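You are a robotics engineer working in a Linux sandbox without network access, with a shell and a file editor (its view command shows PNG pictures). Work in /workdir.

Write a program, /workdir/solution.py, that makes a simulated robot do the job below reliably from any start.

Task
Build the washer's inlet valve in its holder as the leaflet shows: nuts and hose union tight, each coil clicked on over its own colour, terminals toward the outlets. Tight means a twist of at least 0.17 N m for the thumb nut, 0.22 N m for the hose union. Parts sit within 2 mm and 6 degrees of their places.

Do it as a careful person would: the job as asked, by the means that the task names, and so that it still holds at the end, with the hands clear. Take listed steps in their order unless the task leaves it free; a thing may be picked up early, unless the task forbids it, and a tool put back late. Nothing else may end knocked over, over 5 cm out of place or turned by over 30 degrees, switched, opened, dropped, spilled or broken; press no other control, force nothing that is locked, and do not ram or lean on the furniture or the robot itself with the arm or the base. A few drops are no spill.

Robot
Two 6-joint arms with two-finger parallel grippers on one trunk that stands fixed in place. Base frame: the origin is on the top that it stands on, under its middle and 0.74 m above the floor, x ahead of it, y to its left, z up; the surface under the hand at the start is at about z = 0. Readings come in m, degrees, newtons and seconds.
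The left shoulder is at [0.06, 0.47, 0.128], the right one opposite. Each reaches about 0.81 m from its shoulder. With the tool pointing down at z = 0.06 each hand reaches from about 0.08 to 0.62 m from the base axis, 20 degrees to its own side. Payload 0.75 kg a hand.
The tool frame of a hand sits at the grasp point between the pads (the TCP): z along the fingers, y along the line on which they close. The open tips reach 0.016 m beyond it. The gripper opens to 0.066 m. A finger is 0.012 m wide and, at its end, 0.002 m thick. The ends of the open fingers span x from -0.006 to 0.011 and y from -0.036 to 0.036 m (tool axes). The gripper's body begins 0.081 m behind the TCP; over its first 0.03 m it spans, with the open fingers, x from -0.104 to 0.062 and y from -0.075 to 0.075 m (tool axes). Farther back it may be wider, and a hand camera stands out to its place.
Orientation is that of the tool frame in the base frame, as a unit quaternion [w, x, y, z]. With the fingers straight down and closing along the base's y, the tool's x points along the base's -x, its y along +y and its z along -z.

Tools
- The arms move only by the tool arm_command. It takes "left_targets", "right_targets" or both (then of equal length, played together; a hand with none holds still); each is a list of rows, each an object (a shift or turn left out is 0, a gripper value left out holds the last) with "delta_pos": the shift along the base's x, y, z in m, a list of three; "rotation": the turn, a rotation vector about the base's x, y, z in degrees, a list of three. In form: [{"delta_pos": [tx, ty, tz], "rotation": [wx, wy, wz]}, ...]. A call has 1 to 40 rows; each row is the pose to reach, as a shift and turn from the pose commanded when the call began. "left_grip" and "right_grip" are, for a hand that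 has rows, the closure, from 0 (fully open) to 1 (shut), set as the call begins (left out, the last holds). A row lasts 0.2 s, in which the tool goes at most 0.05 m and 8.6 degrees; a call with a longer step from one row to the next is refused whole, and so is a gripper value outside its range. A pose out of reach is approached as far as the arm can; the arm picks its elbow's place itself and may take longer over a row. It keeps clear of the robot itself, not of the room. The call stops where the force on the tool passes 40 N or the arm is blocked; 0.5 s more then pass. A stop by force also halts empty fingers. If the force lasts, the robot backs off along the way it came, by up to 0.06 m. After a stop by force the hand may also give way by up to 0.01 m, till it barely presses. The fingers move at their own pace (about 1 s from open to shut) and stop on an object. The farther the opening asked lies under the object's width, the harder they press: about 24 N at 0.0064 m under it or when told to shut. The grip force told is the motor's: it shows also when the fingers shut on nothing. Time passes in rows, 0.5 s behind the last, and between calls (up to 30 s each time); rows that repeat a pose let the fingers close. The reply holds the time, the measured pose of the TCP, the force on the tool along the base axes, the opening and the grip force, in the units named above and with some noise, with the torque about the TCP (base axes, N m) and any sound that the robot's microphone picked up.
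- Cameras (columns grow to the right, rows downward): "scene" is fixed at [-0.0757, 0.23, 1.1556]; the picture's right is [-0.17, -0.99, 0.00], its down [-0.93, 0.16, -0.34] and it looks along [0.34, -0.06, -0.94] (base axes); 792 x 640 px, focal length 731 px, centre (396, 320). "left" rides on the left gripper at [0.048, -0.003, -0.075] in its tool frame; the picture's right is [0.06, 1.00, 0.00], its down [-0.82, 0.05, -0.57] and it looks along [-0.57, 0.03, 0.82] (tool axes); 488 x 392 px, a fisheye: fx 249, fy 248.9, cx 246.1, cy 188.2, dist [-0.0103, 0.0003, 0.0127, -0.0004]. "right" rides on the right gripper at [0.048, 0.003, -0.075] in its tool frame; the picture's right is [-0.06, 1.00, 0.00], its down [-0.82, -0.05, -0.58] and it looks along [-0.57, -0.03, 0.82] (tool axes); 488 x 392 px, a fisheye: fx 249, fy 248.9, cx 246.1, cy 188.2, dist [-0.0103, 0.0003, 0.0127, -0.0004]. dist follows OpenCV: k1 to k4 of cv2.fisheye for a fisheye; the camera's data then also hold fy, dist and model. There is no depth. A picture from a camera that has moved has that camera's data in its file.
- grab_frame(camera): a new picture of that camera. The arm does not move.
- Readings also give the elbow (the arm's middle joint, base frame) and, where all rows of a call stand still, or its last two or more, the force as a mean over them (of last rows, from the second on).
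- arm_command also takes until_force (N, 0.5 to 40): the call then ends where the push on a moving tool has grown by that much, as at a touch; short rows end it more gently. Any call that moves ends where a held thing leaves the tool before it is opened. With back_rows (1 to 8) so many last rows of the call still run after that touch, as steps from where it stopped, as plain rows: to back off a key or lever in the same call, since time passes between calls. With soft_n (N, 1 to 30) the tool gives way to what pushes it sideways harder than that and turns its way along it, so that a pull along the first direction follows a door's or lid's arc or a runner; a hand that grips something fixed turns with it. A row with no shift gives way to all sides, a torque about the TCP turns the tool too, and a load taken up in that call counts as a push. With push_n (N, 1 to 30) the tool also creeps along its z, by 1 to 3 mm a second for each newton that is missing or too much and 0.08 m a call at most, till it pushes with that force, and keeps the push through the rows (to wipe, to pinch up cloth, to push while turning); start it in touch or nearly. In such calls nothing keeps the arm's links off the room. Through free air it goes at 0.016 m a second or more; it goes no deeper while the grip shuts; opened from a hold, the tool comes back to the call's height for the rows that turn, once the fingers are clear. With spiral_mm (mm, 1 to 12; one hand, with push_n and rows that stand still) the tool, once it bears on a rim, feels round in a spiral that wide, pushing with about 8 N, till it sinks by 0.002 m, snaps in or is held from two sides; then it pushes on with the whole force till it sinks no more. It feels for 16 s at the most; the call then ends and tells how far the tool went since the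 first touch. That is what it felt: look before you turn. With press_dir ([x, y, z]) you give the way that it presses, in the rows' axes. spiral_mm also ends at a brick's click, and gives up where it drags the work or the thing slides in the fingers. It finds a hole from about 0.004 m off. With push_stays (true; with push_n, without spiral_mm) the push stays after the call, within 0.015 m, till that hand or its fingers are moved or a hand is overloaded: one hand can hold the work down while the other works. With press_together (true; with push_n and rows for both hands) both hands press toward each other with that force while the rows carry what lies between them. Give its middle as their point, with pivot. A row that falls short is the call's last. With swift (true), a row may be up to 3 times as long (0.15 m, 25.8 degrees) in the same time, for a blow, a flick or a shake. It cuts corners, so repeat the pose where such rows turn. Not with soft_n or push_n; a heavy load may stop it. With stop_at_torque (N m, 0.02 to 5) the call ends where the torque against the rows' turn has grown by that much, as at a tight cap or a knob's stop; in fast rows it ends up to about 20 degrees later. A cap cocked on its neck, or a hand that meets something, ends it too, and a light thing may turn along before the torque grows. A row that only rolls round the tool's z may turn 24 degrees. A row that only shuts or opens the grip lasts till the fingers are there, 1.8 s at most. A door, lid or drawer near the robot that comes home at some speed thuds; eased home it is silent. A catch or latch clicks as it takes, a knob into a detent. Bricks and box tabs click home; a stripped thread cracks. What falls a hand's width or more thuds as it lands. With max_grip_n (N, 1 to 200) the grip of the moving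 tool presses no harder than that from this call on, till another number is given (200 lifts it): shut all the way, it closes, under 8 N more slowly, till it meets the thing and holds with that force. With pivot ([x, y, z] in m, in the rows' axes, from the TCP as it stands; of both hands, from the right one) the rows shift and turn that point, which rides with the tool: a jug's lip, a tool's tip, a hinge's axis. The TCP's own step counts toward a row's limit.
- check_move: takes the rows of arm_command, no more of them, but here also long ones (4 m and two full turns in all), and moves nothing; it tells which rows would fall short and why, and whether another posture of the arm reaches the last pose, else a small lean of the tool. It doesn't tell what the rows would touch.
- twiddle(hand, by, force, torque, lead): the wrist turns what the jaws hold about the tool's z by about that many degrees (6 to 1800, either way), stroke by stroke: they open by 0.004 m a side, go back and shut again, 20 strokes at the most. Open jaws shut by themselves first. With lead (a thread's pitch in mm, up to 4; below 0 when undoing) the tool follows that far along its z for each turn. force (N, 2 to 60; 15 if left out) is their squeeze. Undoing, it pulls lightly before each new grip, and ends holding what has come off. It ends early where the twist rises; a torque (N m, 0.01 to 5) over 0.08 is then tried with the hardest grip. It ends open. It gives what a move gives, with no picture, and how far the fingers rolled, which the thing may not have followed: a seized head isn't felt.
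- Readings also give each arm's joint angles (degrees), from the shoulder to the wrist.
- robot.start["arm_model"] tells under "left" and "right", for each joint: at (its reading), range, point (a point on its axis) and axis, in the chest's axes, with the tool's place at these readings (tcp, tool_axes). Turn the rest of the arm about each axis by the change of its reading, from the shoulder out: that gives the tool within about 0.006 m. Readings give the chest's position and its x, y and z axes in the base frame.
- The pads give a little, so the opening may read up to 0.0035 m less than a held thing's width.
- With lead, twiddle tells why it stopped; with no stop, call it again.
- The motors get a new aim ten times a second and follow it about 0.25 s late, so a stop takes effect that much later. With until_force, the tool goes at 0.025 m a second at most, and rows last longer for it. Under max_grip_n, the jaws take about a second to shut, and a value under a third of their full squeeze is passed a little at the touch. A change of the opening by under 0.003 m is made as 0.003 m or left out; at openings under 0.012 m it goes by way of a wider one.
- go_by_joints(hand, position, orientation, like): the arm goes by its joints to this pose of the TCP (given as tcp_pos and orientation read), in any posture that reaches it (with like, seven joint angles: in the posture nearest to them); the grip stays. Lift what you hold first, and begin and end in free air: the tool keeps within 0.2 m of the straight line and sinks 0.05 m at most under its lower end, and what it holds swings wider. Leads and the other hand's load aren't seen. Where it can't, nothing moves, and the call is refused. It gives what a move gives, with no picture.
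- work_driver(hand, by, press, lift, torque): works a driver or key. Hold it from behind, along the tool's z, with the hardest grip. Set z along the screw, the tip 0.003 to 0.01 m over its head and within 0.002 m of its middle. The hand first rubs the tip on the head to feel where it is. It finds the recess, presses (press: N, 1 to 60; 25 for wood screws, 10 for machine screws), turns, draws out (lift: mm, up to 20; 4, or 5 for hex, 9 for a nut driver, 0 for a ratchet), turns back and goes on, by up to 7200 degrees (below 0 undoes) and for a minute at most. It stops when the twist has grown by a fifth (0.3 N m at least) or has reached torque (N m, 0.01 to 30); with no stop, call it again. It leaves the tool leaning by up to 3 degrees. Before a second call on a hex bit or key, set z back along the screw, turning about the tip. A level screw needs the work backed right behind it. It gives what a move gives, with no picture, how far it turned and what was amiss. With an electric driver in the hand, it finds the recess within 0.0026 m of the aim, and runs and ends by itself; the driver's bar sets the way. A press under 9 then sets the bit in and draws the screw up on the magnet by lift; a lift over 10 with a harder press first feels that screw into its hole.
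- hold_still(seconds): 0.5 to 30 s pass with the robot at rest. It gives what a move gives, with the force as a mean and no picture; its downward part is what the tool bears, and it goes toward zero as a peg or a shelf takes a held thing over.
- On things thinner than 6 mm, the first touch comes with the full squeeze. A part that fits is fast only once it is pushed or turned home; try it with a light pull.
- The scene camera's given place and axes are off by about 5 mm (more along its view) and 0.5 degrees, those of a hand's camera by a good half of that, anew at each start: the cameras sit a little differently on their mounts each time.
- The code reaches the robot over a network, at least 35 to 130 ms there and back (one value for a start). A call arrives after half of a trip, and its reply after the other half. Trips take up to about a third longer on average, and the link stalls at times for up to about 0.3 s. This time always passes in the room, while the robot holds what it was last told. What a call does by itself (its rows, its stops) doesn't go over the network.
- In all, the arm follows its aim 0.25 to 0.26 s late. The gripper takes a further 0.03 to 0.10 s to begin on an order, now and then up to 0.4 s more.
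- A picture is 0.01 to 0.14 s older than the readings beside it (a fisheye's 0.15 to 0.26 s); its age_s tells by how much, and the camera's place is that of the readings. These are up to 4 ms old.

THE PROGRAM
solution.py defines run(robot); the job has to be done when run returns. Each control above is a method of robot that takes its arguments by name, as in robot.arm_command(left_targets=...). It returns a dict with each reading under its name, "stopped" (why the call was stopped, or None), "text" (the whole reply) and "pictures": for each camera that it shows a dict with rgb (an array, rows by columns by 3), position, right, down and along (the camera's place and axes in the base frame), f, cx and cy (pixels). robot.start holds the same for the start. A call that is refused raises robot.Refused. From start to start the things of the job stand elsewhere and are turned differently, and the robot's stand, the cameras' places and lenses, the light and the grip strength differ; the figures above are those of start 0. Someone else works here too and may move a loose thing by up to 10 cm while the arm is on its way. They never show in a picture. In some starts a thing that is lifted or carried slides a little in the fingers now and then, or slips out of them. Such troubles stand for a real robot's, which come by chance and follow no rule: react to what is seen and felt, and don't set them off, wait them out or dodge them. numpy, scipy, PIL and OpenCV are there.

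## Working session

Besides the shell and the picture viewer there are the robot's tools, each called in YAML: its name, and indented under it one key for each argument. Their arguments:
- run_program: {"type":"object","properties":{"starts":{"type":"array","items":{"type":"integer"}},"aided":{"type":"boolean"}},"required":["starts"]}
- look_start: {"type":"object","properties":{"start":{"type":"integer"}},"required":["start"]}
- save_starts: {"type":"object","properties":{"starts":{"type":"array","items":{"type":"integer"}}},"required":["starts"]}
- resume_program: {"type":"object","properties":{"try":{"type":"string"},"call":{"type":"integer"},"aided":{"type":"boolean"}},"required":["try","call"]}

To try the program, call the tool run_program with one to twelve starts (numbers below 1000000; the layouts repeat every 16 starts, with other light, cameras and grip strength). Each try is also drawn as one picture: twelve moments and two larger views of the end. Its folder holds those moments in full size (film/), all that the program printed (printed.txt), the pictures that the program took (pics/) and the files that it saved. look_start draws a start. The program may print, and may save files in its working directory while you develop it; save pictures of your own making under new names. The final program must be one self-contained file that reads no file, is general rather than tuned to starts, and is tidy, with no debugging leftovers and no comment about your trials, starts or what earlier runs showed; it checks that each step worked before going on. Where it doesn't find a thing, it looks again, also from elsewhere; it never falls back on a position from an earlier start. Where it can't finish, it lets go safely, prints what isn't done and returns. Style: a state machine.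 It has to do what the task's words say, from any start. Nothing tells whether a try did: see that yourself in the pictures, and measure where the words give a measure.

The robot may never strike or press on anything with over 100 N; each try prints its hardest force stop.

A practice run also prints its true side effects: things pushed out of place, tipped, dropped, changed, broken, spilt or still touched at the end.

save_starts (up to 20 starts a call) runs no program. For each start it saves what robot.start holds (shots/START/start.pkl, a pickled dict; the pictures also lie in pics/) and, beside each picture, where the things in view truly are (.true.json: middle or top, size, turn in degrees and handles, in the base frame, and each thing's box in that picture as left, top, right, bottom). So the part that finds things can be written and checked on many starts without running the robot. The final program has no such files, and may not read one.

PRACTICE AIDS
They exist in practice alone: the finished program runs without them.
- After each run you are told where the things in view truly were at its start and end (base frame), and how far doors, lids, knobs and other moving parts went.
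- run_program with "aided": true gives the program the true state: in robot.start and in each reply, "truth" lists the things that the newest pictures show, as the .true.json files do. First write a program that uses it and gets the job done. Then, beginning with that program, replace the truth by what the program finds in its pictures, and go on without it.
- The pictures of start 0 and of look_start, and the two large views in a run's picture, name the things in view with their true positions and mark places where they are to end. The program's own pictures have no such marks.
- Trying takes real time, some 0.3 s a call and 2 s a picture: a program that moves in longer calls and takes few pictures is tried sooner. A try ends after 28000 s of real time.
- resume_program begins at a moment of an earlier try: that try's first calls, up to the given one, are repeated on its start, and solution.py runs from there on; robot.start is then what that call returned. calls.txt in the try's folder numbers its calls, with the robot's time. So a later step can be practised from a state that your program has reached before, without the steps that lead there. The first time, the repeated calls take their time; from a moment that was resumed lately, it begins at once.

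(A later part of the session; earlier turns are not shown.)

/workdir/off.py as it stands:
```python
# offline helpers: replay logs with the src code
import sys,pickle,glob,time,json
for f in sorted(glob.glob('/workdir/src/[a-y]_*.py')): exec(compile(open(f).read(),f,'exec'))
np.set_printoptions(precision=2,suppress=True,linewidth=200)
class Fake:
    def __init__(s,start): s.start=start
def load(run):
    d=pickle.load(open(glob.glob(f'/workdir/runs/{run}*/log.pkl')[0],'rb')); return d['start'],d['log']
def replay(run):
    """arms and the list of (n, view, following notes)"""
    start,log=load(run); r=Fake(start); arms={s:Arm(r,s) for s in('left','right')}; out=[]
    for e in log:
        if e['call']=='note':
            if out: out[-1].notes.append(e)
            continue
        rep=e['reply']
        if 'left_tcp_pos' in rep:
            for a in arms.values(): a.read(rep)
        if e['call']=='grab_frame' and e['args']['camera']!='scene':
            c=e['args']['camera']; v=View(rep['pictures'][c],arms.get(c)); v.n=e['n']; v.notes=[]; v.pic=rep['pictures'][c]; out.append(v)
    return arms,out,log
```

```bash
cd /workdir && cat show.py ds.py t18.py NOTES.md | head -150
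```

```text
# show.py run n1 n2 ... : pictures taken at (or just before) these call numbers
import sys,glob,pickle
from PIL import Image,ImageDraw
import numpy as np
d=pickle.load(open(glob.glob(f'/workdir/runs/{sys.argv[1]}*/log.pkl')[0],'rb'))
P=[(e['n'],list(e['reply']['pictures'].values())[0]['rgb']) for e in d['log'] if e['call']=='grab_frame']
args=sys.argv[2:]; crop=None
if args[0]=='c': crop=(144,40,344,240); args=args[1:]
if args[0]=='C': crop=(94,20,394,320); args=args[1:]
ns=[]
for a in args:
    if '-' in a: lo,hi=map(int,a.split('-')); ns+=[n for n,_ in P if lo<=n<=hi]
    else: ns.append(int(a))
ims=[]
for n in ns:
    k,rgb=[p for p in P if p[0]<=n][-1]; im=Image.fromarray(rgb)
    if crop: im=im.crop(crop).resize((390,390),Image.BICUBIC)
    ImageDraw.Draw(im).text((3,3),str(k),fill='yellow'); ims.append(im)
cols=min(len(ims),5 if crop else 4); w=max(i.width for i in ims);h=max(i.height for i in ims); W=Image.new('RGB',(w*cols,h*((len(ims)+cols-1)//cols)))
for k,i in enumerate(ims): W.paste(i,((k%cols)*w,(k//cols)*h))
W.save('/workdir/v/m.png')
# builds v/checks.pkl : for each check, the job state and its views
exec(open('/workdir/hh.py').read().split("if __name__")[0])
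def dataset(runs,state):
    for run in runs:
        C=cks(run); job0,_=ck(run,[n for n,s in C if s=='choose'][0]); VV=run_views(run,job0); start,log=load(run); E={e['n']:e for e in log if e['call']!='note'}
        for (n,s),(m,_) in zip(C,C[1:]+[(9999,0)]):
            if s==state:
                job,_=ck(run,n); V=[(k,v) for k,v in VV.items() if n<k<=m]
                if V: yield run,n,job,[v for k,v in V],[E[k]['reply'].get('truth',[]) for k,v in V]
def looks(runs):
    """(run,n,job at carry,views of the choose/take state before it)"""
    for run in runs:
        C=cks(run); job0,_=ck(run,[n for n,s in C if s=='choose'][0]); VV=run_views(run,job0)
        for (n,s),(m,t) in zip(C,C[1:]):
            if t=='carry' and s=='choose':
                job,_=ck(run,m); V=[v for k,v in VV.items() if n<k<=m]
                if V: yield run,m,job,V
exec(open('/workdir/ds.py').read())
say=lambda *a:_print(*map(_fmt,a))
np.set_printoptions(precision=2,suppress=True,linewidth=200)
# search at a checkpoint, offline: t18.py RUN:N
def research(run,n):
    C=cks(run); n=[m for m,s in C if s=='search' and abs(m-n)<6][0]; job,_=ck(run,n); VV=run_views(run,job); V=[v for k,v in VV.items() if n<k<=min([m for m,s in C if m>n]+[9999])][:4]
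    job.room.things.remove(job.thing); place=job.thing.middle; t0=time.time(); kind=job.thing.kind; known=len(job.room.of_kind(kind))
    job.take_stock(V,place[:2]+[[-.17],[.17]],place); say(run,n,len(V),'->',known,len(job.room.of_kind(kind)),[k.name for k in job.missing],time.time()-t0)
for a in sys.argv[1:]: research(a.split(':')[0],int(a.split(':')[1]))
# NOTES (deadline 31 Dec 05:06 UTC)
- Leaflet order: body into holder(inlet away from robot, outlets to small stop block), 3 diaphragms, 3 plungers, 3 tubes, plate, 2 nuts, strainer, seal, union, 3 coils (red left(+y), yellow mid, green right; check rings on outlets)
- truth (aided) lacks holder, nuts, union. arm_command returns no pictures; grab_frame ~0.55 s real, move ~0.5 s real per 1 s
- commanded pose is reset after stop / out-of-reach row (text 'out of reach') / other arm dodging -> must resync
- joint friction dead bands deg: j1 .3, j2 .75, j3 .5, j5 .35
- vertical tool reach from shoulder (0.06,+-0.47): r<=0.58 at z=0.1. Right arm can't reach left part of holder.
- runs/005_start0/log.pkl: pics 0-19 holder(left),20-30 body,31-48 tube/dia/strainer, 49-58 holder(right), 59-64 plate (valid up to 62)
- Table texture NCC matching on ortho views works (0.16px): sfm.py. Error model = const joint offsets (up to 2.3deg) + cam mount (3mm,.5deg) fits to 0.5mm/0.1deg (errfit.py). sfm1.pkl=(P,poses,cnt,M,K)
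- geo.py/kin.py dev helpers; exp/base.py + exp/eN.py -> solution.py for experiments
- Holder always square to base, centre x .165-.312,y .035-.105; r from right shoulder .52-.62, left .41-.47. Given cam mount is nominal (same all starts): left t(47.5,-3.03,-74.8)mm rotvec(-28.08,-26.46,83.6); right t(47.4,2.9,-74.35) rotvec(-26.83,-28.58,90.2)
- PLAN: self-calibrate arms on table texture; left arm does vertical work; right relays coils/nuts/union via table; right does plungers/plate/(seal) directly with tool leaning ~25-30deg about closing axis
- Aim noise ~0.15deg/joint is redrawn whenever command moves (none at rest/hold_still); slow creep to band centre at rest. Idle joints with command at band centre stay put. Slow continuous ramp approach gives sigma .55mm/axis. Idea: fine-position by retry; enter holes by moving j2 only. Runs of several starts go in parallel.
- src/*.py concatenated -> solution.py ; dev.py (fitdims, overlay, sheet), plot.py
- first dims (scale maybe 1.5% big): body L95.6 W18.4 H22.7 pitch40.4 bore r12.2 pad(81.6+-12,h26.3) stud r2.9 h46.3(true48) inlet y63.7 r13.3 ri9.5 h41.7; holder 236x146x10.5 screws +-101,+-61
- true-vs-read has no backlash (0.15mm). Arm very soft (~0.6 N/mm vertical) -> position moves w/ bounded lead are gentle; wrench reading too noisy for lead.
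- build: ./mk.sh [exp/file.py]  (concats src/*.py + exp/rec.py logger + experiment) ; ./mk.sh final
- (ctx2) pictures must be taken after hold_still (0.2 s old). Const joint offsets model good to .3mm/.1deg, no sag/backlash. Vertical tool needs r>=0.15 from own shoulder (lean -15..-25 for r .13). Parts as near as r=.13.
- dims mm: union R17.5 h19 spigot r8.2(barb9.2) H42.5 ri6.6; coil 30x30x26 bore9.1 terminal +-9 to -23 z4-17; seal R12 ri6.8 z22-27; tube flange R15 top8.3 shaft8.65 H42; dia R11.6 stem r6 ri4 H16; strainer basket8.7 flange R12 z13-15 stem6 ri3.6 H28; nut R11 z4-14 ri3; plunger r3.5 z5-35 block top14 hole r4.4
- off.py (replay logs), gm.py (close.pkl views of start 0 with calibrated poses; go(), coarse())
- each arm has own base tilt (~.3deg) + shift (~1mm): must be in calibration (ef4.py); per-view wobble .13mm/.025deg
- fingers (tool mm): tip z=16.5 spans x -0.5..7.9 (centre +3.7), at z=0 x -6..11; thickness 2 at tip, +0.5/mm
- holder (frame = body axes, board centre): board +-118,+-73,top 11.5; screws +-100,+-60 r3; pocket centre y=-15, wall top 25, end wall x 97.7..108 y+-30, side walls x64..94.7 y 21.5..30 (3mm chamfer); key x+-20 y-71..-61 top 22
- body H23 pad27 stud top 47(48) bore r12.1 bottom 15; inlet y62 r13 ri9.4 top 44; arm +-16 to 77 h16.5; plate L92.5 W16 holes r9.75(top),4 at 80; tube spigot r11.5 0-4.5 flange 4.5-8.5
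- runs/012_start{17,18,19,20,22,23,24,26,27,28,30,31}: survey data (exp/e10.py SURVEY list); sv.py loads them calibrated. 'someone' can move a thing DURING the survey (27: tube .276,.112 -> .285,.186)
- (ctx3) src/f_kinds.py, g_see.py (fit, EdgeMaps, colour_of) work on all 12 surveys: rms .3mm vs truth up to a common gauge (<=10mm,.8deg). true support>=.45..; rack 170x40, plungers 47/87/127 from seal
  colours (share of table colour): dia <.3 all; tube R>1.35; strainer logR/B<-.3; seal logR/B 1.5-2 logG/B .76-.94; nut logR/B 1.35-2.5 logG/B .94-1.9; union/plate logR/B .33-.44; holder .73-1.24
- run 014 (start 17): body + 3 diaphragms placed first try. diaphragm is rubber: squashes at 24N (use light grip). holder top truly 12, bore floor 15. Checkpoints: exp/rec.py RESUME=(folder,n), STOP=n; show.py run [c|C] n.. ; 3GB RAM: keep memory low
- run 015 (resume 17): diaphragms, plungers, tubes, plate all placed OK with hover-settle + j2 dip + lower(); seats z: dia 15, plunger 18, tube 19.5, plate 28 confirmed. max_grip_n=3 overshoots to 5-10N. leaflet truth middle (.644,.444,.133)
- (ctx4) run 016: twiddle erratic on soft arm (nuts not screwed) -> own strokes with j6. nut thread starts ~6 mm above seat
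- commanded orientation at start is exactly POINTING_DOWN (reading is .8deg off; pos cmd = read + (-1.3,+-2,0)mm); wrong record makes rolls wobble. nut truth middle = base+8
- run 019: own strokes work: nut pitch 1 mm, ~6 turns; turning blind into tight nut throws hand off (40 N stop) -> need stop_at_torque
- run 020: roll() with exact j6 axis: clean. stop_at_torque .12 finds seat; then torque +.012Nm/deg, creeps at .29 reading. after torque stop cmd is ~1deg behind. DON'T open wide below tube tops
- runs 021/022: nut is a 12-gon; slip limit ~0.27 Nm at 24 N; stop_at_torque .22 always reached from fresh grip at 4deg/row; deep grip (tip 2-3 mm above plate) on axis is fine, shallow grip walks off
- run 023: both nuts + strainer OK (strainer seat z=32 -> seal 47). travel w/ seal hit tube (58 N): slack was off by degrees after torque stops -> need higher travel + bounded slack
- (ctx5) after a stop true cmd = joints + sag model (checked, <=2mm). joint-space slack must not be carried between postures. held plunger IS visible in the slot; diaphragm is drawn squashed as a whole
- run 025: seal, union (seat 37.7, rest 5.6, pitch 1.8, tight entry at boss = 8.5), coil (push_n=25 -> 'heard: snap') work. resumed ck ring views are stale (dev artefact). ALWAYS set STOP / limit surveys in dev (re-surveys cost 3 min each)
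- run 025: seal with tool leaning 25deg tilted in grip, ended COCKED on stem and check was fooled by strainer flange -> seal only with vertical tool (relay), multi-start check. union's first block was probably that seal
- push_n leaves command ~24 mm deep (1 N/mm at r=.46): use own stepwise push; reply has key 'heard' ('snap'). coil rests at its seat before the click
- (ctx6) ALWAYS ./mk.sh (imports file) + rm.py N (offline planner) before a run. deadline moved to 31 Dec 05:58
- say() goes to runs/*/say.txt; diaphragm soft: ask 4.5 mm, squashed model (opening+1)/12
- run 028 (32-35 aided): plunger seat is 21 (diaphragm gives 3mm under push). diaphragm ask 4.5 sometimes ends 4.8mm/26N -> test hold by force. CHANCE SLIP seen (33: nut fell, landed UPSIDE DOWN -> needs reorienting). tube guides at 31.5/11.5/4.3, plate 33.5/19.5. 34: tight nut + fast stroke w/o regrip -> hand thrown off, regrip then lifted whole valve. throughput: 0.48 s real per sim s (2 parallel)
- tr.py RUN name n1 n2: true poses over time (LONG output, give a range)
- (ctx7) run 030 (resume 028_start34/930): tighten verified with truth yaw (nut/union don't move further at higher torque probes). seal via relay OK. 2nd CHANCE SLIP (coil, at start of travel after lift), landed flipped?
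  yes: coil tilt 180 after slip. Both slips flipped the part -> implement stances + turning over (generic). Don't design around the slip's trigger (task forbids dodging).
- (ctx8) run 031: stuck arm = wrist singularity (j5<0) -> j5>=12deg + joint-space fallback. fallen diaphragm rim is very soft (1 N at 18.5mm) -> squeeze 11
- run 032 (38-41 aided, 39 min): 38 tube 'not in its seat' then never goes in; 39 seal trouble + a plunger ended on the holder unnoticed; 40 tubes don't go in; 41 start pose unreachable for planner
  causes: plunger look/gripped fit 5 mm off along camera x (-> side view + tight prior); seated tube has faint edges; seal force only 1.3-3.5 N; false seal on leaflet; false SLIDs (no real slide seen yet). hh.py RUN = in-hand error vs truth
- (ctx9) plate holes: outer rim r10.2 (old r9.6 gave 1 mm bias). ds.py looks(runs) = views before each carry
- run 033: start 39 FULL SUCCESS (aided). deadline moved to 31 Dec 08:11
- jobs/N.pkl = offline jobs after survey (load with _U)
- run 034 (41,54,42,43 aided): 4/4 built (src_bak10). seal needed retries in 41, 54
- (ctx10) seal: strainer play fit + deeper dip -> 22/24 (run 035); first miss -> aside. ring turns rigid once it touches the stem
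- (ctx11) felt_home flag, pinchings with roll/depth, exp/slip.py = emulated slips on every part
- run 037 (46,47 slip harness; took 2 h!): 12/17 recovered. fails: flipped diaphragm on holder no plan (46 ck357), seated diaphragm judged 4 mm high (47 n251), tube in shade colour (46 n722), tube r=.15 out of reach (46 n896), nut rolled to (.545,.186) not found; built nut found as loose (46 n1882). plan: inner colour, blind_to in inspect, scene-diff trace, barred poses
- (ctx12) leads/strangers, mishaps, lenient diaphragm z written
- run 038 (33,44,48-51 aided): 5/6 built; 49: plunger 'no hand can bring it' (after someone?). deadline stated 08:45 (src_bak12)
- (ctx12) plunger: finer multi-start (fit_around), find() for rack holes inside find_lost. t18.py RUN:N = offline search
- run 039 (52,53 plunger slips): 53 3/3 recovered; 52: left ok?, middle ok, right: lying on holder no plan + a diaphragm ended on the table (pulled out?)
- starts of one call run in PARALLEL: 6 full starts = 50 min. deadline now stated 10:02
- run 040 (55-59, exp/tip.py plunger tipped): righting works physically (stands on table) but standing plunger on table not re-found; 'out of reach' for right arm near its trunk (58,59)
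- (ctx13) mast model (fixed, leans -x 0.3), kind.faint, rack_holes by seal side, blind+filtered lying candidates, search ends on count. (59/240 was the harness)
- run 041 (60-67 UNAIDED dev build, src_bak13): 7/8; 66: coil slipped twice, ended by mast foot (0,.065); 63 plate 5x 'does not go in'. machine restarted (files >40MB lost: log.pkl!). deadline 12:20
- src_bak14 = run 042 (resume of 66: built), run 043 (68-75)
```

```bash
cd /workdir && python3 show.py 043_start69 C 563 568 572 703 713 717 739 757 762 766 808 846 && cp v/m.png v/m69a.png
```

```text
(no output)
```

View /workdir/v/m69a.png

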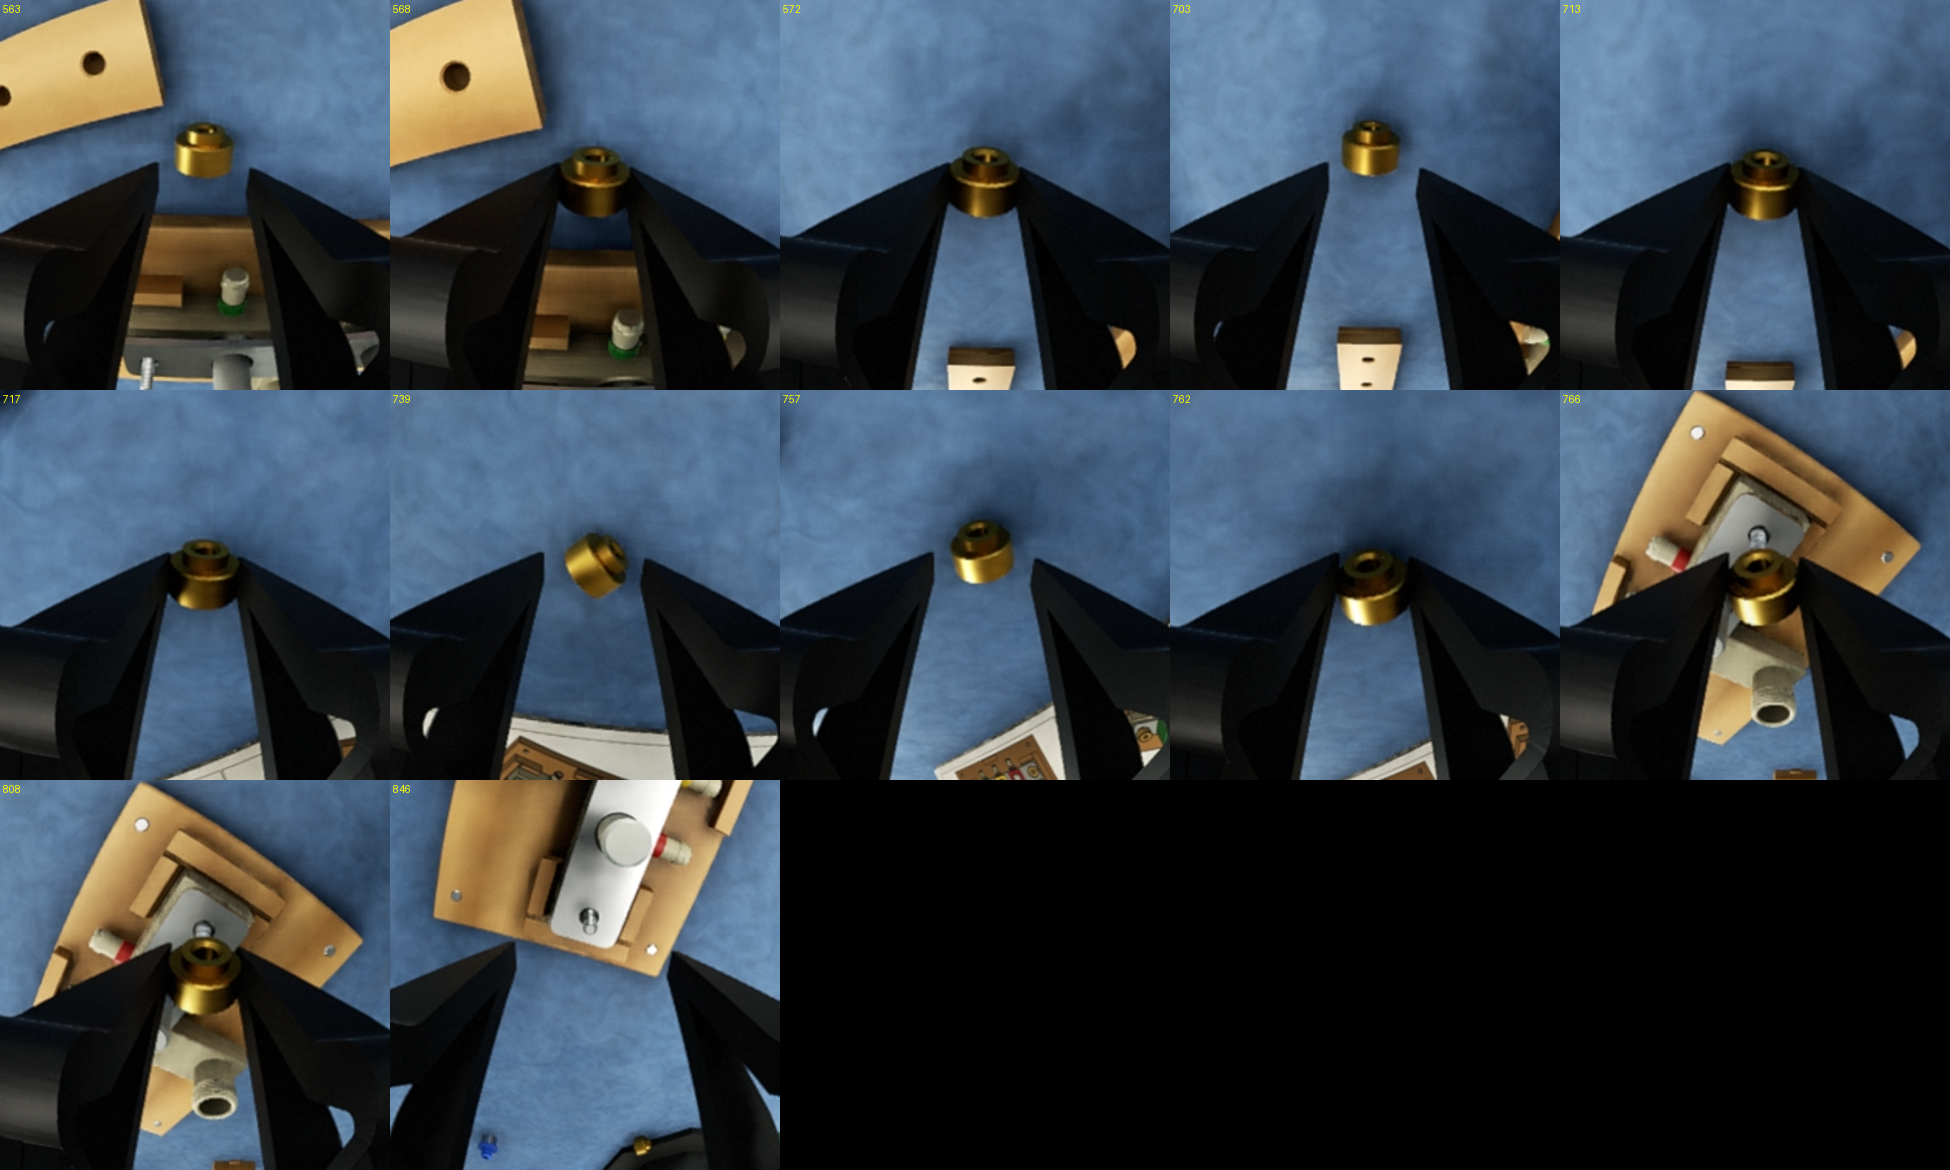

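View /workdir/runs/043_start69/film.png

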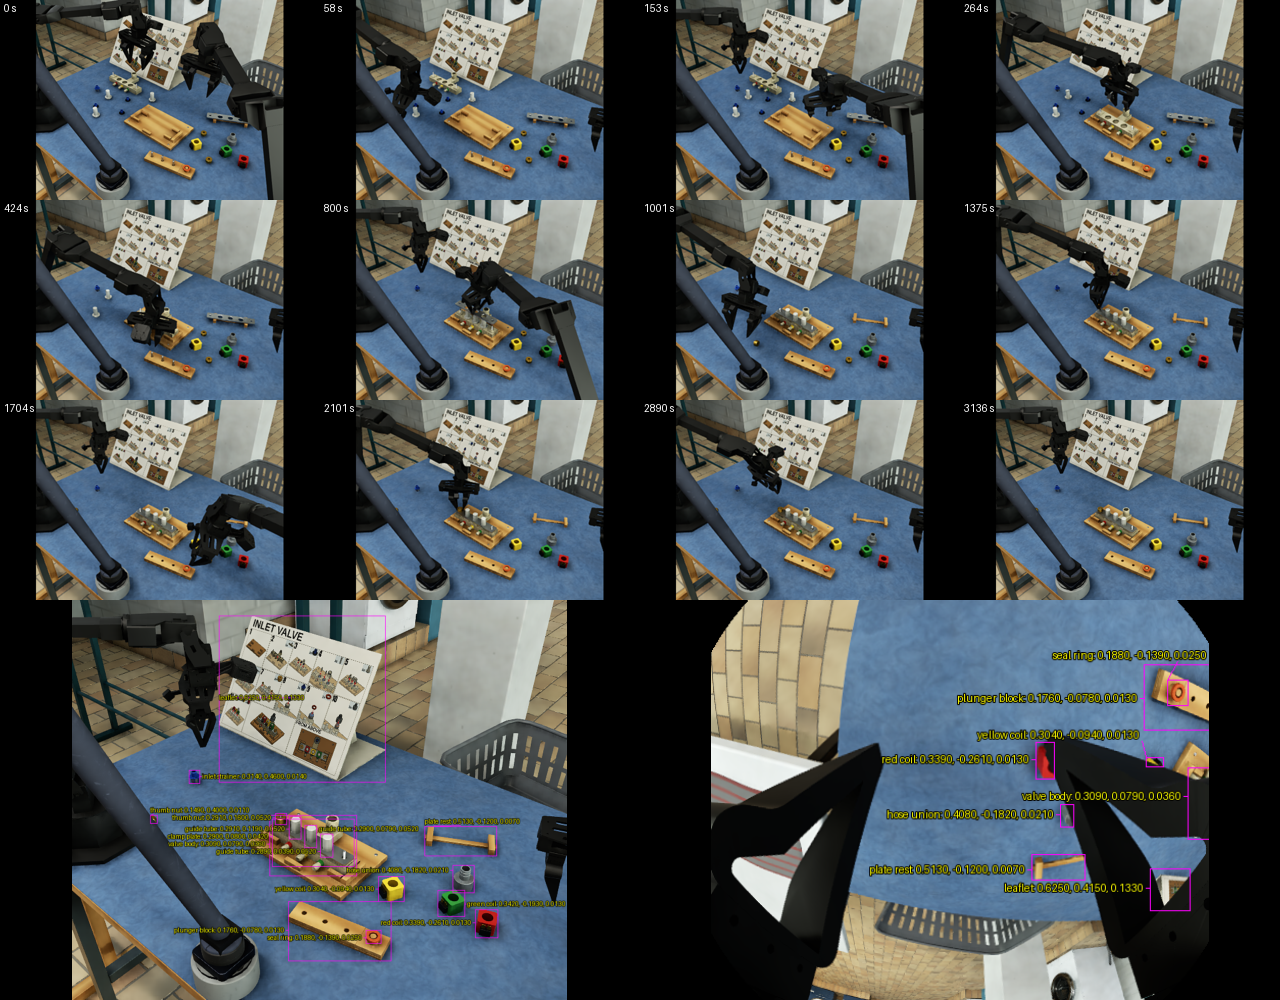

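```bash
cd /workdir && python3 show.py 043_start69 578-592 722-736 740-754 && cp v/m.png v/m69b.png; cat hh.py | head -40; ls runs/043_start69 | grep -E "^ck(5[4-9]|6|7)"; python3 t18.py 043_start69:580 043_start69:724 043_start69:742
```

```text
# hh.py RUN: error of the believed in-hand place (tool axes, mm) at each carry / put_in / later checkpoint, against the truth
exec(open('/workdir/off.py').read()); exec(open('/workdir/ck.py').read().replace('from off import *',''))
NAME={'body':'valve body','strainer':'inlet strainer','seal':'seal ring'}
MID={'body':(0,19.3,24),'thumb nut':(0,0,8),'diaphragm':(0,0,8),'plunger':(0,0,15),'guide tube':(0,0,21),'clamp plate':(0,0,2),'strainer':(0,0,14),'seal':(0,0,2.5),'hose union':(0,0,21),'coil':(0,-4,13)}
def cks(run): return sorted((int(f.split('/ck')[1].split('_')[0]),f.split('/ck')[1].split('_',1)[1][:-4]) for f in glob.glob(f'/workdir/runs/{run}*/ck*.pkl'))
def mid(t,pose=None): return (pose or t.pose)(np.array(MID[t.kind.name])*MM)
def true_near(T,t,p):
    c=[x for x in T if NAME.get(t.kind.name,t.kind.name) in x['name'] and 'block' not in x['name']]
    return min(c,key=lambda x:np.linalg.norm(x['centre']-p)) if c else None
def gauge(run,log):
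    n=[n for n,s in cks(run) if s=='choose'][0]; job,_=ck(run,n); T={tuple(t['centre']):t for e in log if e['n']<=n and e['call']!='note' for t in e['reply'].get('truth',[])}.values(); A,B=[],[]
    for t in job.room.things:
        if t.kind.name in MID and t.kind is not BODY:
            x=true_near(T,t,mid(t))
            if x and np.linalg.norm(x['centre']-mid(t))<.015: A.append(x['centre'][:2]); B.append(mid(t)[:2])
    A,B=np.array(A)@(1,1j),np.array(B)@(1,1j); w=np.vdot(A-A.mean(),B-B.mean()); w/=abs(w)
    return lambda c:(lambda z:np.array([z.real,z.imag,c[2]]))((c[0]+1j*c[1]-A.mean())*w+B.mean())
if __name__=='__main__':
  run=sys.argv[1]; start,log=load(run); G=gauge(run,log); E={e['n']:e for e in log if e['call']!='note'}; C=cks(run)
  for i,(n,s) in enumerate(C):
    if s in('carry','put_in','set_down'):
        job,_=ck(run,n); a=job.arm; out=[]
        for k in ([n-1,n] if s=='carry' else [n]):
            r=E[k]['reply']
            if k<n and 'left_tcp_pos' not in r: r={**E[k-1]['reply'],**r}
            if k<n or 'left_tcp_pos' in r: a.read(r)
            p=mid(job.thing,a.pose@job.held); x=true_near(r.get('truth',[]),job.thing,p)
            out.append(str((a.pose.R.T@(G(x['centre'])-p)*1000).round(1))+(' t%d'%x.get('tilt',0)) if x else '-')
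        _print(('\n%d %-12s %s '%(n,job.thing.kind.name,a.side[0]) if s=='carry' else '')+' '.join(out),end=' ')
  _print()
ck543_carry.pkl
ck544_recover.pkl
ck547_search.pkl
ck560_choose.pkl
ck563_take.pkl
ck569_carry.pkl
ck572_set_down.pkl
ck580_search.pkl
ck592_survey.pkl
ck699_choose.pkl
ck703_take.pkl
ck714_carry.pkl
ck717_set_down.pkl
ck724_search.pkl
ck736_choose.pkl
ck739_recover.pkl
ck742_search.pkl
ck754_choose.pkl
ck757_take.pkl
ck763_carry.pkl
ck766_put_in.pkl
043_start69 580 4 -> 1 1 ['thumb nut'] 5.24
   cand thumb nut [410.9 464.3  -0.8] y0.1 s0.43 5.87 0.43 [1.18 0.67 0.17]
found thumb nut [410.9 464.3  -0.8] y0.1 s0.43
043_start69 724 4 -> 1 2 [] 2.39
   cand thumb nut [411.7 463.8  -0.4] y0.5 s0.43 10.17 0.43 [1.11 0.62 0.15]
found thumb nut [411.7 463.8  -0.4] y0.5 s0.43
043_start69 742 4 -> 1 2 [] 2.34
```

View /workdir/v/m69b.png

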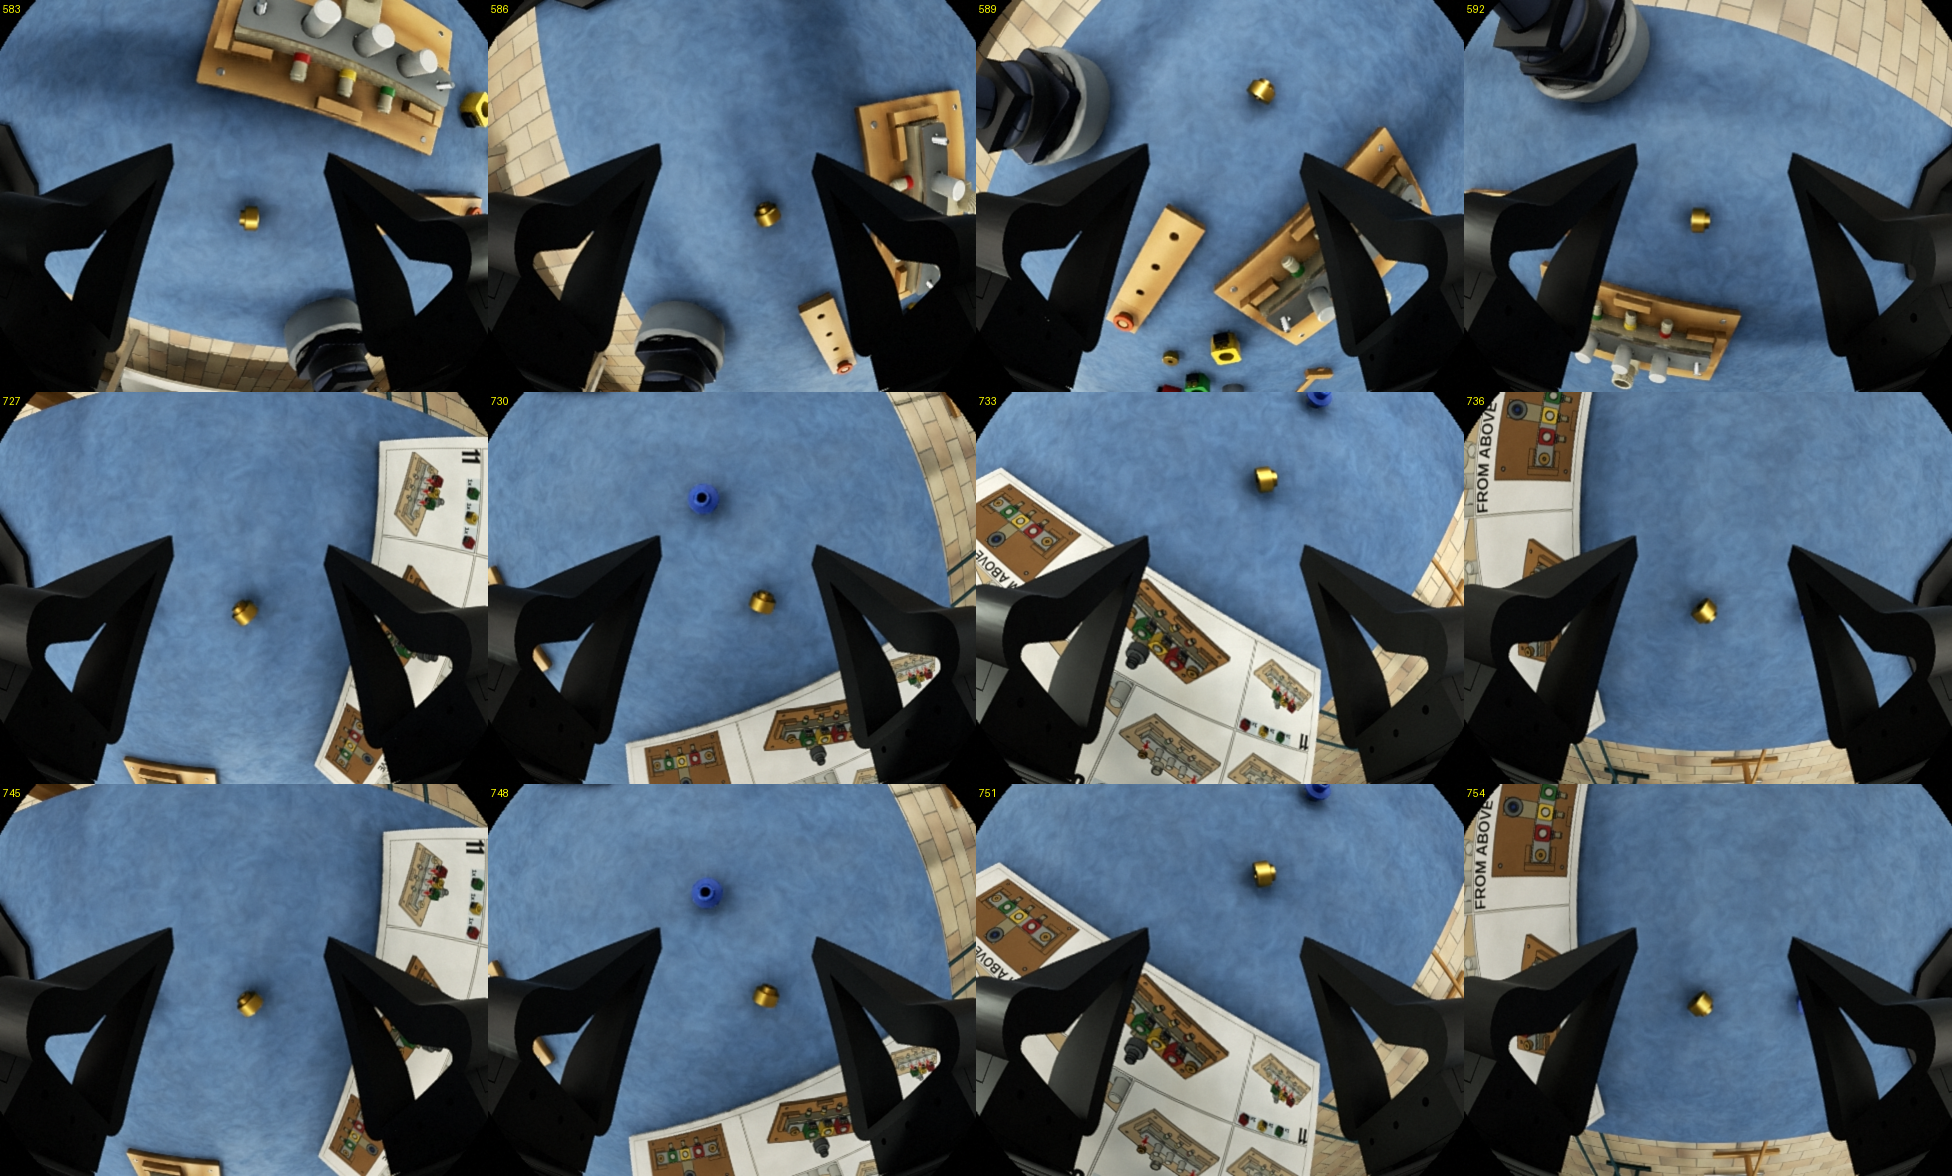

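```bash
cd /workdir; sed -n '/== right thumb nut/,/stroke/p' runs/043_start74/say.txt | cut -c1-170 | head -70; echo; grep -A8 "== clamp plate" runs/043_start74/say.txt | head -0; sed -n '/== clamp plate/,/== left thumb/p' runs/043_start74/say.txt | cut -c1-170
```

```text
633/1106 == right thumb nut right 1.36  r 0.42 0.49 lean 0.004304 0.10 tilt 0.004304 0.10
637/1118 look thumb nut [ 359.1 -169.4    0.1] y45.0 s0.73 [0.2 0.4 -0.1 | 0.0 -0.0 -0.0]
637/1118 flipped 0.39
642/1124 gripped 1 0.0205 30.40 0.72 True [0.3 0.5 0.0 | 0.0 -0.0 0.0] [-0.2 0.0 -0.0 | 0.0 -1.3 -0.0]
644/1128 !! right thumb nut: it slipped out of the fingers
659/1155    cand thumb nut [ 340.5 -138.    13.8] y180.0 s0.65 179.99 0.70 [1.52 1.02 0.4 ]
659/1155    cand thumb nut [ 340.3 -138.1   14. ] y180.0 s0.67 176.54 0.67 [1.54 1.   0.41]
659/1155    cand thumb nut [ 340.6 -138.3   -0.1] y0.0 s0.55 0.0005965 0.60 [1.49 0.99 0.35]
659/1155 found thumb nut [ 340.5 -138.    13.8] y180.0 s0.65
659/1155 == right thumb nut right 1.19 relay r 0.43 0.39 lean 34.00 48.00 tilt 179.99 98.00
662/1172 look thumb nut [ 340.7 -137.6   13.8] y60.0 s0.59 [0.2 0.4 -0.0 | 0.0 -0.0 0.0]
662/1172 flipped 0.48
668/1179 gripped 2 0.0209 30.30 0.51 True [0.0 0.2 -0.0 | 0.0 -0.0 0.0] [-0.2 -0.0 0.5 | 0.0 -1.0 0.0]
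672/1189 in hand 0.62 0.62 0.0209 [0.3 0.0 -0.4 | -0.0 2.2 -0.0] [0.3 0.0 -0.4 | -0.0 2.2 -0.0]
675/1194 down [2.4 1.0 -0.1 | 0.9 -0.5 -0.2] [-1.3, -0.9, 4.1]
690/1225    cand thumb nut [ 440.  -329.5    9.4] y160.1 s0.43 84.69 0.43 [0.58 0.38 0.18]
690/1225    cand thumb nut [ 447.  -197.7   12.1] y-1.6 s0.43 99.42 0.43 [1.55 0.96 0.5 ]
690/1225 found thumb nut [ 440.  -329.5    9.4] y160.1 s0.43
690/1225 == right thumb nut right 1.72 relay r 0.41 0.39 lean 26.00 48.00 tilt 84.69 10.69
693/1238 look thumb nut [ 439.9 -335.9    9.4] y160.5 s0.37 [-0.1 -6.4 0.0 | 0.0 -0.0 0.7]
693/1238 flipped 0.37
700/1246 !! right thumb nut: the fingers did not get it
716/1281    cand thumb nut [ 447.2 -198.8   12.6] y-1.6 s0.48 97.00 0.48 [1.5  0.89 0.55]
716/1281    cand thumb nut [ 446.8 -197.9   15.8] y-1.7 s0.47 97.40 0.47 [1.5  0.9  0.54]
716/1281 found thumb nut [ 446.8 -197.9   15.8] y-1.7 s0.47
716/1281 == right thumb nut right 3.24 relay r 0.47 0.38 lean 7.38 20.00 tilt 97.40 90.02
719/1298 look thumb nut [ 447.9 -198.2   15.8] y-120.1 s0.57 [1.1 -0.2 -0.0 | 0.1 0.0 -1.6]
719/1298 flipped 0.54
725/1305 !! right thumb nut: the fingers did not get it
740/1336 leads [ 0.43 -0.33  0.01]
753/1367    cand thumb nut [ 446.5 -197.8   16. ] y-2.4 s0.46 98.02 0.46 [1.6  0.94 0.57]
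753/1367    cand thumb nut [ 446.7 -199.7   13.3] y-7.8 s0.45 97.52 0.45 [1.6  0.93 0.58]
753/1367 leads
860/1558 forgot seal [ 170.6 -267.6   21.9] y0.0 s0.31
860/1558    cand seal [ 168.9 -272.    21.8] y0.0 s0.66 0.003027 0.81 [2.03 0.91 0.4 ]
860/1558 found seal [ 168.9 -272.    21.8] y0.0 s0.66
860/1558    cand thumb nut [ 428.4 -338.1   10.5] y75.2 s0.58 89.87 0.58 [1.25 0.81 0.36]
860/1558    cand thumb nut [ 429.  -338.1   10.9] y-94.3 s0.51 90.00 0.56 [1.25 0.82 0.36]
860/1558    cand thumb nut [ 428.9 -328.8    2.2] y0.0 s0.49 2.97 0.49 [1.34 0.94 0.52]
860/1558 found thumb nut [ 428.4 -338.1   10.5] y75.2 s0.58
860/1558 == right thumb nut right 1.05 relay r 0.39 0.35 lean 34.00 48.00 tilt 89.87 7.87
864/1601 look thumb nut [ 427.4 -337.7   10.5] y73.1 s0.49 [-1.0 0.4 0.0 | 0.0 0.0 -4.7]
864/1601 flipped 0.46
873/1612 gripped 2 0.0203 30.00 0.46 True [-0.3 0.2 0.0 | -0.0 0.0 -0.3] [0.4 -0.0 -0.7 | 0.0 0.6 -0.0]
877/1622 in hand 0.52 0.52 0.0203 [0.1 0.0 -0.0 | -0.0 -0.3 0.0] [0.1 0.0 -0.0 | -0.0 -0.3 0.0]
882/1631 down [0.5 2.9 0.3 | 0.8 -0.8 0.1] [-1.7, -1.0, 9.2]
894/1657    cand thumb nut [  29.3 -119.3    0.1] y-0.0 s0.76 0.002469 0.81 [1.52 0.93 0.28]
894/1657    cand thumb nut [  29.7 -119.3    0.4] y-0.0 s0.78 2.07 0.78 [1.52 0.93 0.28]
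894/1657    cand thumb nut [  32.3 -110.3    9.1] y-109.7 s0.42 87.98 0.42 [1.4  0.85 0.28]
894/1657 found thumb nut [  29.3 -119.3    0.1] y-0.0 s0.76
894/1657 == right thumb nut right 1.37  r 0.35 0.49 lean 0.002469 0.10 tilt 0.002469 0.10
894/1657 PAST MAST [ 0.02  0.    0.    0.01  0.02  0.01  0.   -0.01 -0.01  0.01  0.03  0.03]
897/1672 look thumb nut [  29.3 -119.3   -0. ] y45.0 s0.74 [0.1 0.1 -0.1 | 0.0 -0.0 0.0]
897/1672 flipped 0.41
907/1684 gripped 6 0.0205 30.30 0.69 True [0.2 0.5 0.0 | 0.0 -0.0 -0.0] [-0.4 0.0 0.3 | 0.0 -1.3 0.0]
911/1691 in hand 0.69 0.70 0.0203 [-0.6 0.0 0.6 | 0.0 -0.5 0.0] [0.5 0.0 0.2 | 0.0 6.4 0.0]
911/1691 body 0.54 [0.0 -0.0 0.0 | -0.0 -0.0 -0.4]
914/1695 hover 2 [0.5 0.2 19.1 | -0.0 -0.0 -0.1]
916/1699 dip [0.0 -1.1 9.0 | -1.1 0.2 -0.0] [0.0, -0.6, -0.1]
920/1705 down [0.8 0.9 0.4 | 0.3 -0.2 0.3] [0.2, 0.7, 9.5]
931/1717 regrip 4 [ 0.5  -0.73  9.9 ] 0.0205
933/1724 stroke False 319.19 [ 1.   -0.54  8.87] 0.0205 [-0.15, -0.07, 0.05]

446/777 == clamp plate right 2.03  r 0.50 0.57 lean 15.03 14.99 tilt 0.04348 0.10
450/790 look clamp plate [ 443.9 -154.9   14.5] y84.7 s0.79 [-0.5 -0.3 0.3 | -0.0 -0.0 -0.2]
455/795 gripped 1 0.0317 30.20 0.78 True [-0.2 -0.2 0.0 | -0.0 -0.0 0.1] [0.0 0.0 -0.1 | 0.0 0.1 -0.0]
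459/803 in hand 0.73 0.73 0.0317 [-0.0 -0.0 0.2 | -0.0 -0.5 -0.0] [-0.0 -0.0 0.2 | -0.0 -0.5 -0.0]
459/803 body 0.63 [0.0 -0.0 -0.0 | 0.0 0.0 -0.1]
462/808 hover 2 [0.4 0.3 37.0 | 0.2 0.1 -0.1]
463/810 dip [0.3 -1.1 30.4 | -0.5 0.2 -0.1] [0.8, 2.2, -0.8]
466/815 down [-0.0 -0.5 -4.2 | -0.2 0.1 0.4] [-0.5, -3.2, -1.8]
476/827 hover 9 [0.0 -0.2 22.9 | 0.1 -0.0 0.0]
478/830 dip [-0.3 -0.6 21.5 | -0.2 0.0 0.1] [-0.9, -0.8, -2.9]
481/836 down [-0.2 0.8 20.1 | 0.3 -0.1 0.4] [-1.7, -6.7, -4.5]
484/840 hover 2 [-0.0 0.3 23.4 | 0.1 0.0 0.1]
486/843 dip [-0.5 -0.8 18.4 | -0.5 0.0 0.4] [-1.0, -1.1, -2.8]
492/854 down [0.0 0.1 7.2 | 0.5 -0.1 0.1] [-0.2, -1.5, -1.4]
494/857 hover 1 [0.3 0.6 8.8 | 0.3 -0.2 0.2]
496/860 dip [-0.1 0.2 8.2 | 0.2 -0.1 0.2] [0.2, 1.3, -0.9]
503/872 down [-0.2 1.1 5.3 | 0.5 -0.1 0.2] [0.9, 0.3, -2.2]
509/879 placed 0.70 0.72 [-0.2 -0.7 1.6 | -0.2 0.0 0.2] [1.76 1.34 1.1 ]
509/879 !! clamp plate: it is not home yet
513/887 down [0.3 0.1 -0.6 | 0.1 0.0 -0.1] [1.6, 4.8, 1.2]
520/900 down [-0.4 -0.5 -2.9 | -0.1 0.1 0.1] [1.9, 6.4, 2.1]
530/914 down [0.0 0.1 -0.0 | -0.1 0.3 0.1] [-1.8, -7.0, -0.1]
530/914 tamped [0.0 0.1 -0.0 | -0.1 0.3 0.1]
536/922 placed 0.71 0.75 [-0.4 -0.6 1.4 | -0.0 -0.1 0.2] [1.75 1.34 1.11]
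536/922 == left thumb nut left 1.40  r 0.56 0.34 lean 0.006419 0.10 tilt 0.006419 0.10
```

```bash
cd /workdir && sed -n '/== valve body/,/== left dia/p' runs/043_start68/say.txt | cut -c1-170; sed -n '/== right thumb nut/,/stroke/p' runs/043_start68/say.txt | cut -c1-170 | head -60; for s in 68 70 71 74; do ls runs/043_start$s | grep search | tr '\n' ' '; echo; done; ls -la runs/042_start66/log.pkl
```

```text
108/200 == valve body left 1.55  r 0.31 0.43 lean 10.06 9.86 tilt 0.05571 0.15
112/238 look body [351.5 376.2  -0.2] y-83.0 s0.74 [0.2 0.3 -0.0 | 0.0 -0.0 0.0]
118/246 gripped 2 0.0315 33.00 0.67 True [-0.2 0.2 -0.1 | 0.0 -0.1 0.1] [-0.0 0.0 0.0 | 0.0 -0.2 0.0]
120/251 !! valve body: it slipped out of the fingers
135/281    cand body [384.9 294.2   0.1] y-87.8 s0.73 0.0549 0.78 [1.96 1.47 1.11]
135/281    cand body [385.  294.2   0.2] y-87.8 s0.73 0.51 0.73 [1.96 1.47 1.11]
135/281 found body [384.9 294.2   0.1] y-87.8 s0.73
135/281 == valve body left 2.37  r 0.37 0.43 lean 20.05 19.86 tilt 0.0549 0.15
138/306 look body [385.2 294.7  -0.1] y-87.6 s0.73 [0.3 0.5 -0.2 | 0.0 -0.1 0.1]
144/314 gripped 2 0.0315 32.80 0.25 False [-0.3 0.1 -0.0 | -0.0 0.1 0.0] [0.3 0.1 -0.2 | 0.1 0.3 -0.0]
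148/322 in hand 0.27 0.30 0.0315 [0.2 0.1 -0.2 | 0.0 0.3 0.0] [2.1 -0.1 5.4 | -0.0 0.2 -0.0]
149/325 hover 0 [0.5 -0.6 17.4 | 0.0 -0.1 0.1]
150/326 dip [1.0 0.1 10.0 | 0.6 0.2 0.3] [-0.5, 4.3, -2.4]
156/337 down [2.9 -0.4 -0.7 | -0.1 -0.4 -0.0] [-1.9, 4.4, 4.7]
162/345 placed 0.70 0.29 [-0.2 -0.2 0.4 | 0.0 -0.2 0.1] [2.03 1.52 1.17]
174/370 placed 0.70 0.69 [-0.4 -0.2 0.4 | -0.0 -0.1 0.0] [2.1  1.57 1.21]
174/370 rings ['red', 'yellow', 'green']
174/370 == left diaphragm left 2.68  r 0.30 0.39 lean 0.01222 0.12 tilt 0.01222 0.12
692/1243 == right thumb nut right 2.31 relay r 0.59 0.35 lean 15.00 15.00 tilt 0.007235 0
696/1259 look thumb nut [449.1 -28.2   0.1] y-75.0 s0.80 [0.3 -0.2 -0.1 | -0.0 -0.0 -0.0]
696/1259 flipped 0.51
715/1283 gripped 15 0.0205 32.90 0.70 True [0.2 -0.2 0.0 | -0.0 -0.0 -0.0] [0.1 0.0 -0.5 | 0.0 -1.0 0.0]
717/1291 !! right thumb nut: it slipped out of the fingers
732/1320    cand thumb nut [ 380.1 -327.3    0.1] y0.0 s0.83 0.006461 0.88 [1.57 0.96 0.28]
732/1320    cand thumb nut [ 380.5 -327.3    0.6] y0.0 s0.84 2.36 0.84 [1.57 0.96 0.28]
732/1320 found thumb nut [ 380.1 -327.3    0.1] y0.0 s0.83
732/1320 == right thumb nut right 1.36  r 0.35 0.50 lean 0.006461 0.09845 tilt 0.006461 0.09845
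735/1332 look thumb nut [ 380.2 -327.     0.1] y15.0 s0.78 [0.1 0.3 -0.0 | 0.0 -0.0 0.0]
735/1332 flipped 0.39
742/1340 gripped 3 0.0202 32.90 0.75 True [0.4 0.5 0.0 | 0.0 -0.0 0.0] [-0.1 0.0 -0.0 | 0.0 -0.9 -0.0]
746/1349 in hand 0.71 0.71 0.0202 [-0.1 0.0 0.2 | 0.0 -0.0 0.0] [-0.1 0.0 0.2 | 0.0 -0.0 0.0]
746/1349 body 0.59 [0.2 -0.1 0.0 | 0.0 -0.0 -0.2]
753/1358 hover 6 [0.2 0.8 19.6 | 0.4 -0.2 -0.2]
755/1362 dip [-0.3 -0.2 10.5 | -0.4 0.2 -0.2] [0.4, 1.0, 0.3]
759/1368 down [0.3 0.7 0.1 | 0.1 0.1 -0.0] [-1.4, -4.4, 7.0]
766/1375 regrip 0 [-0.02 -0.62  8.21] 0.0205
768/1384 stroke False 319.68 [ 0.52 -0.41  7.23] 0.0202 [0.04, 0.01, 0.02]
ck123_search.pkl ck720_search.pkl 
ck651_search.pkl 
ck426_search.pkl 
ck647_search.pkl ck678_search.pkl ck703_search.pkl ck728_search.pkl ck885_search.pkl 
-rw-r--r-- 1 agent agent 25820473 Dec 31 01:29 runs/042_start66/log.pkl
```

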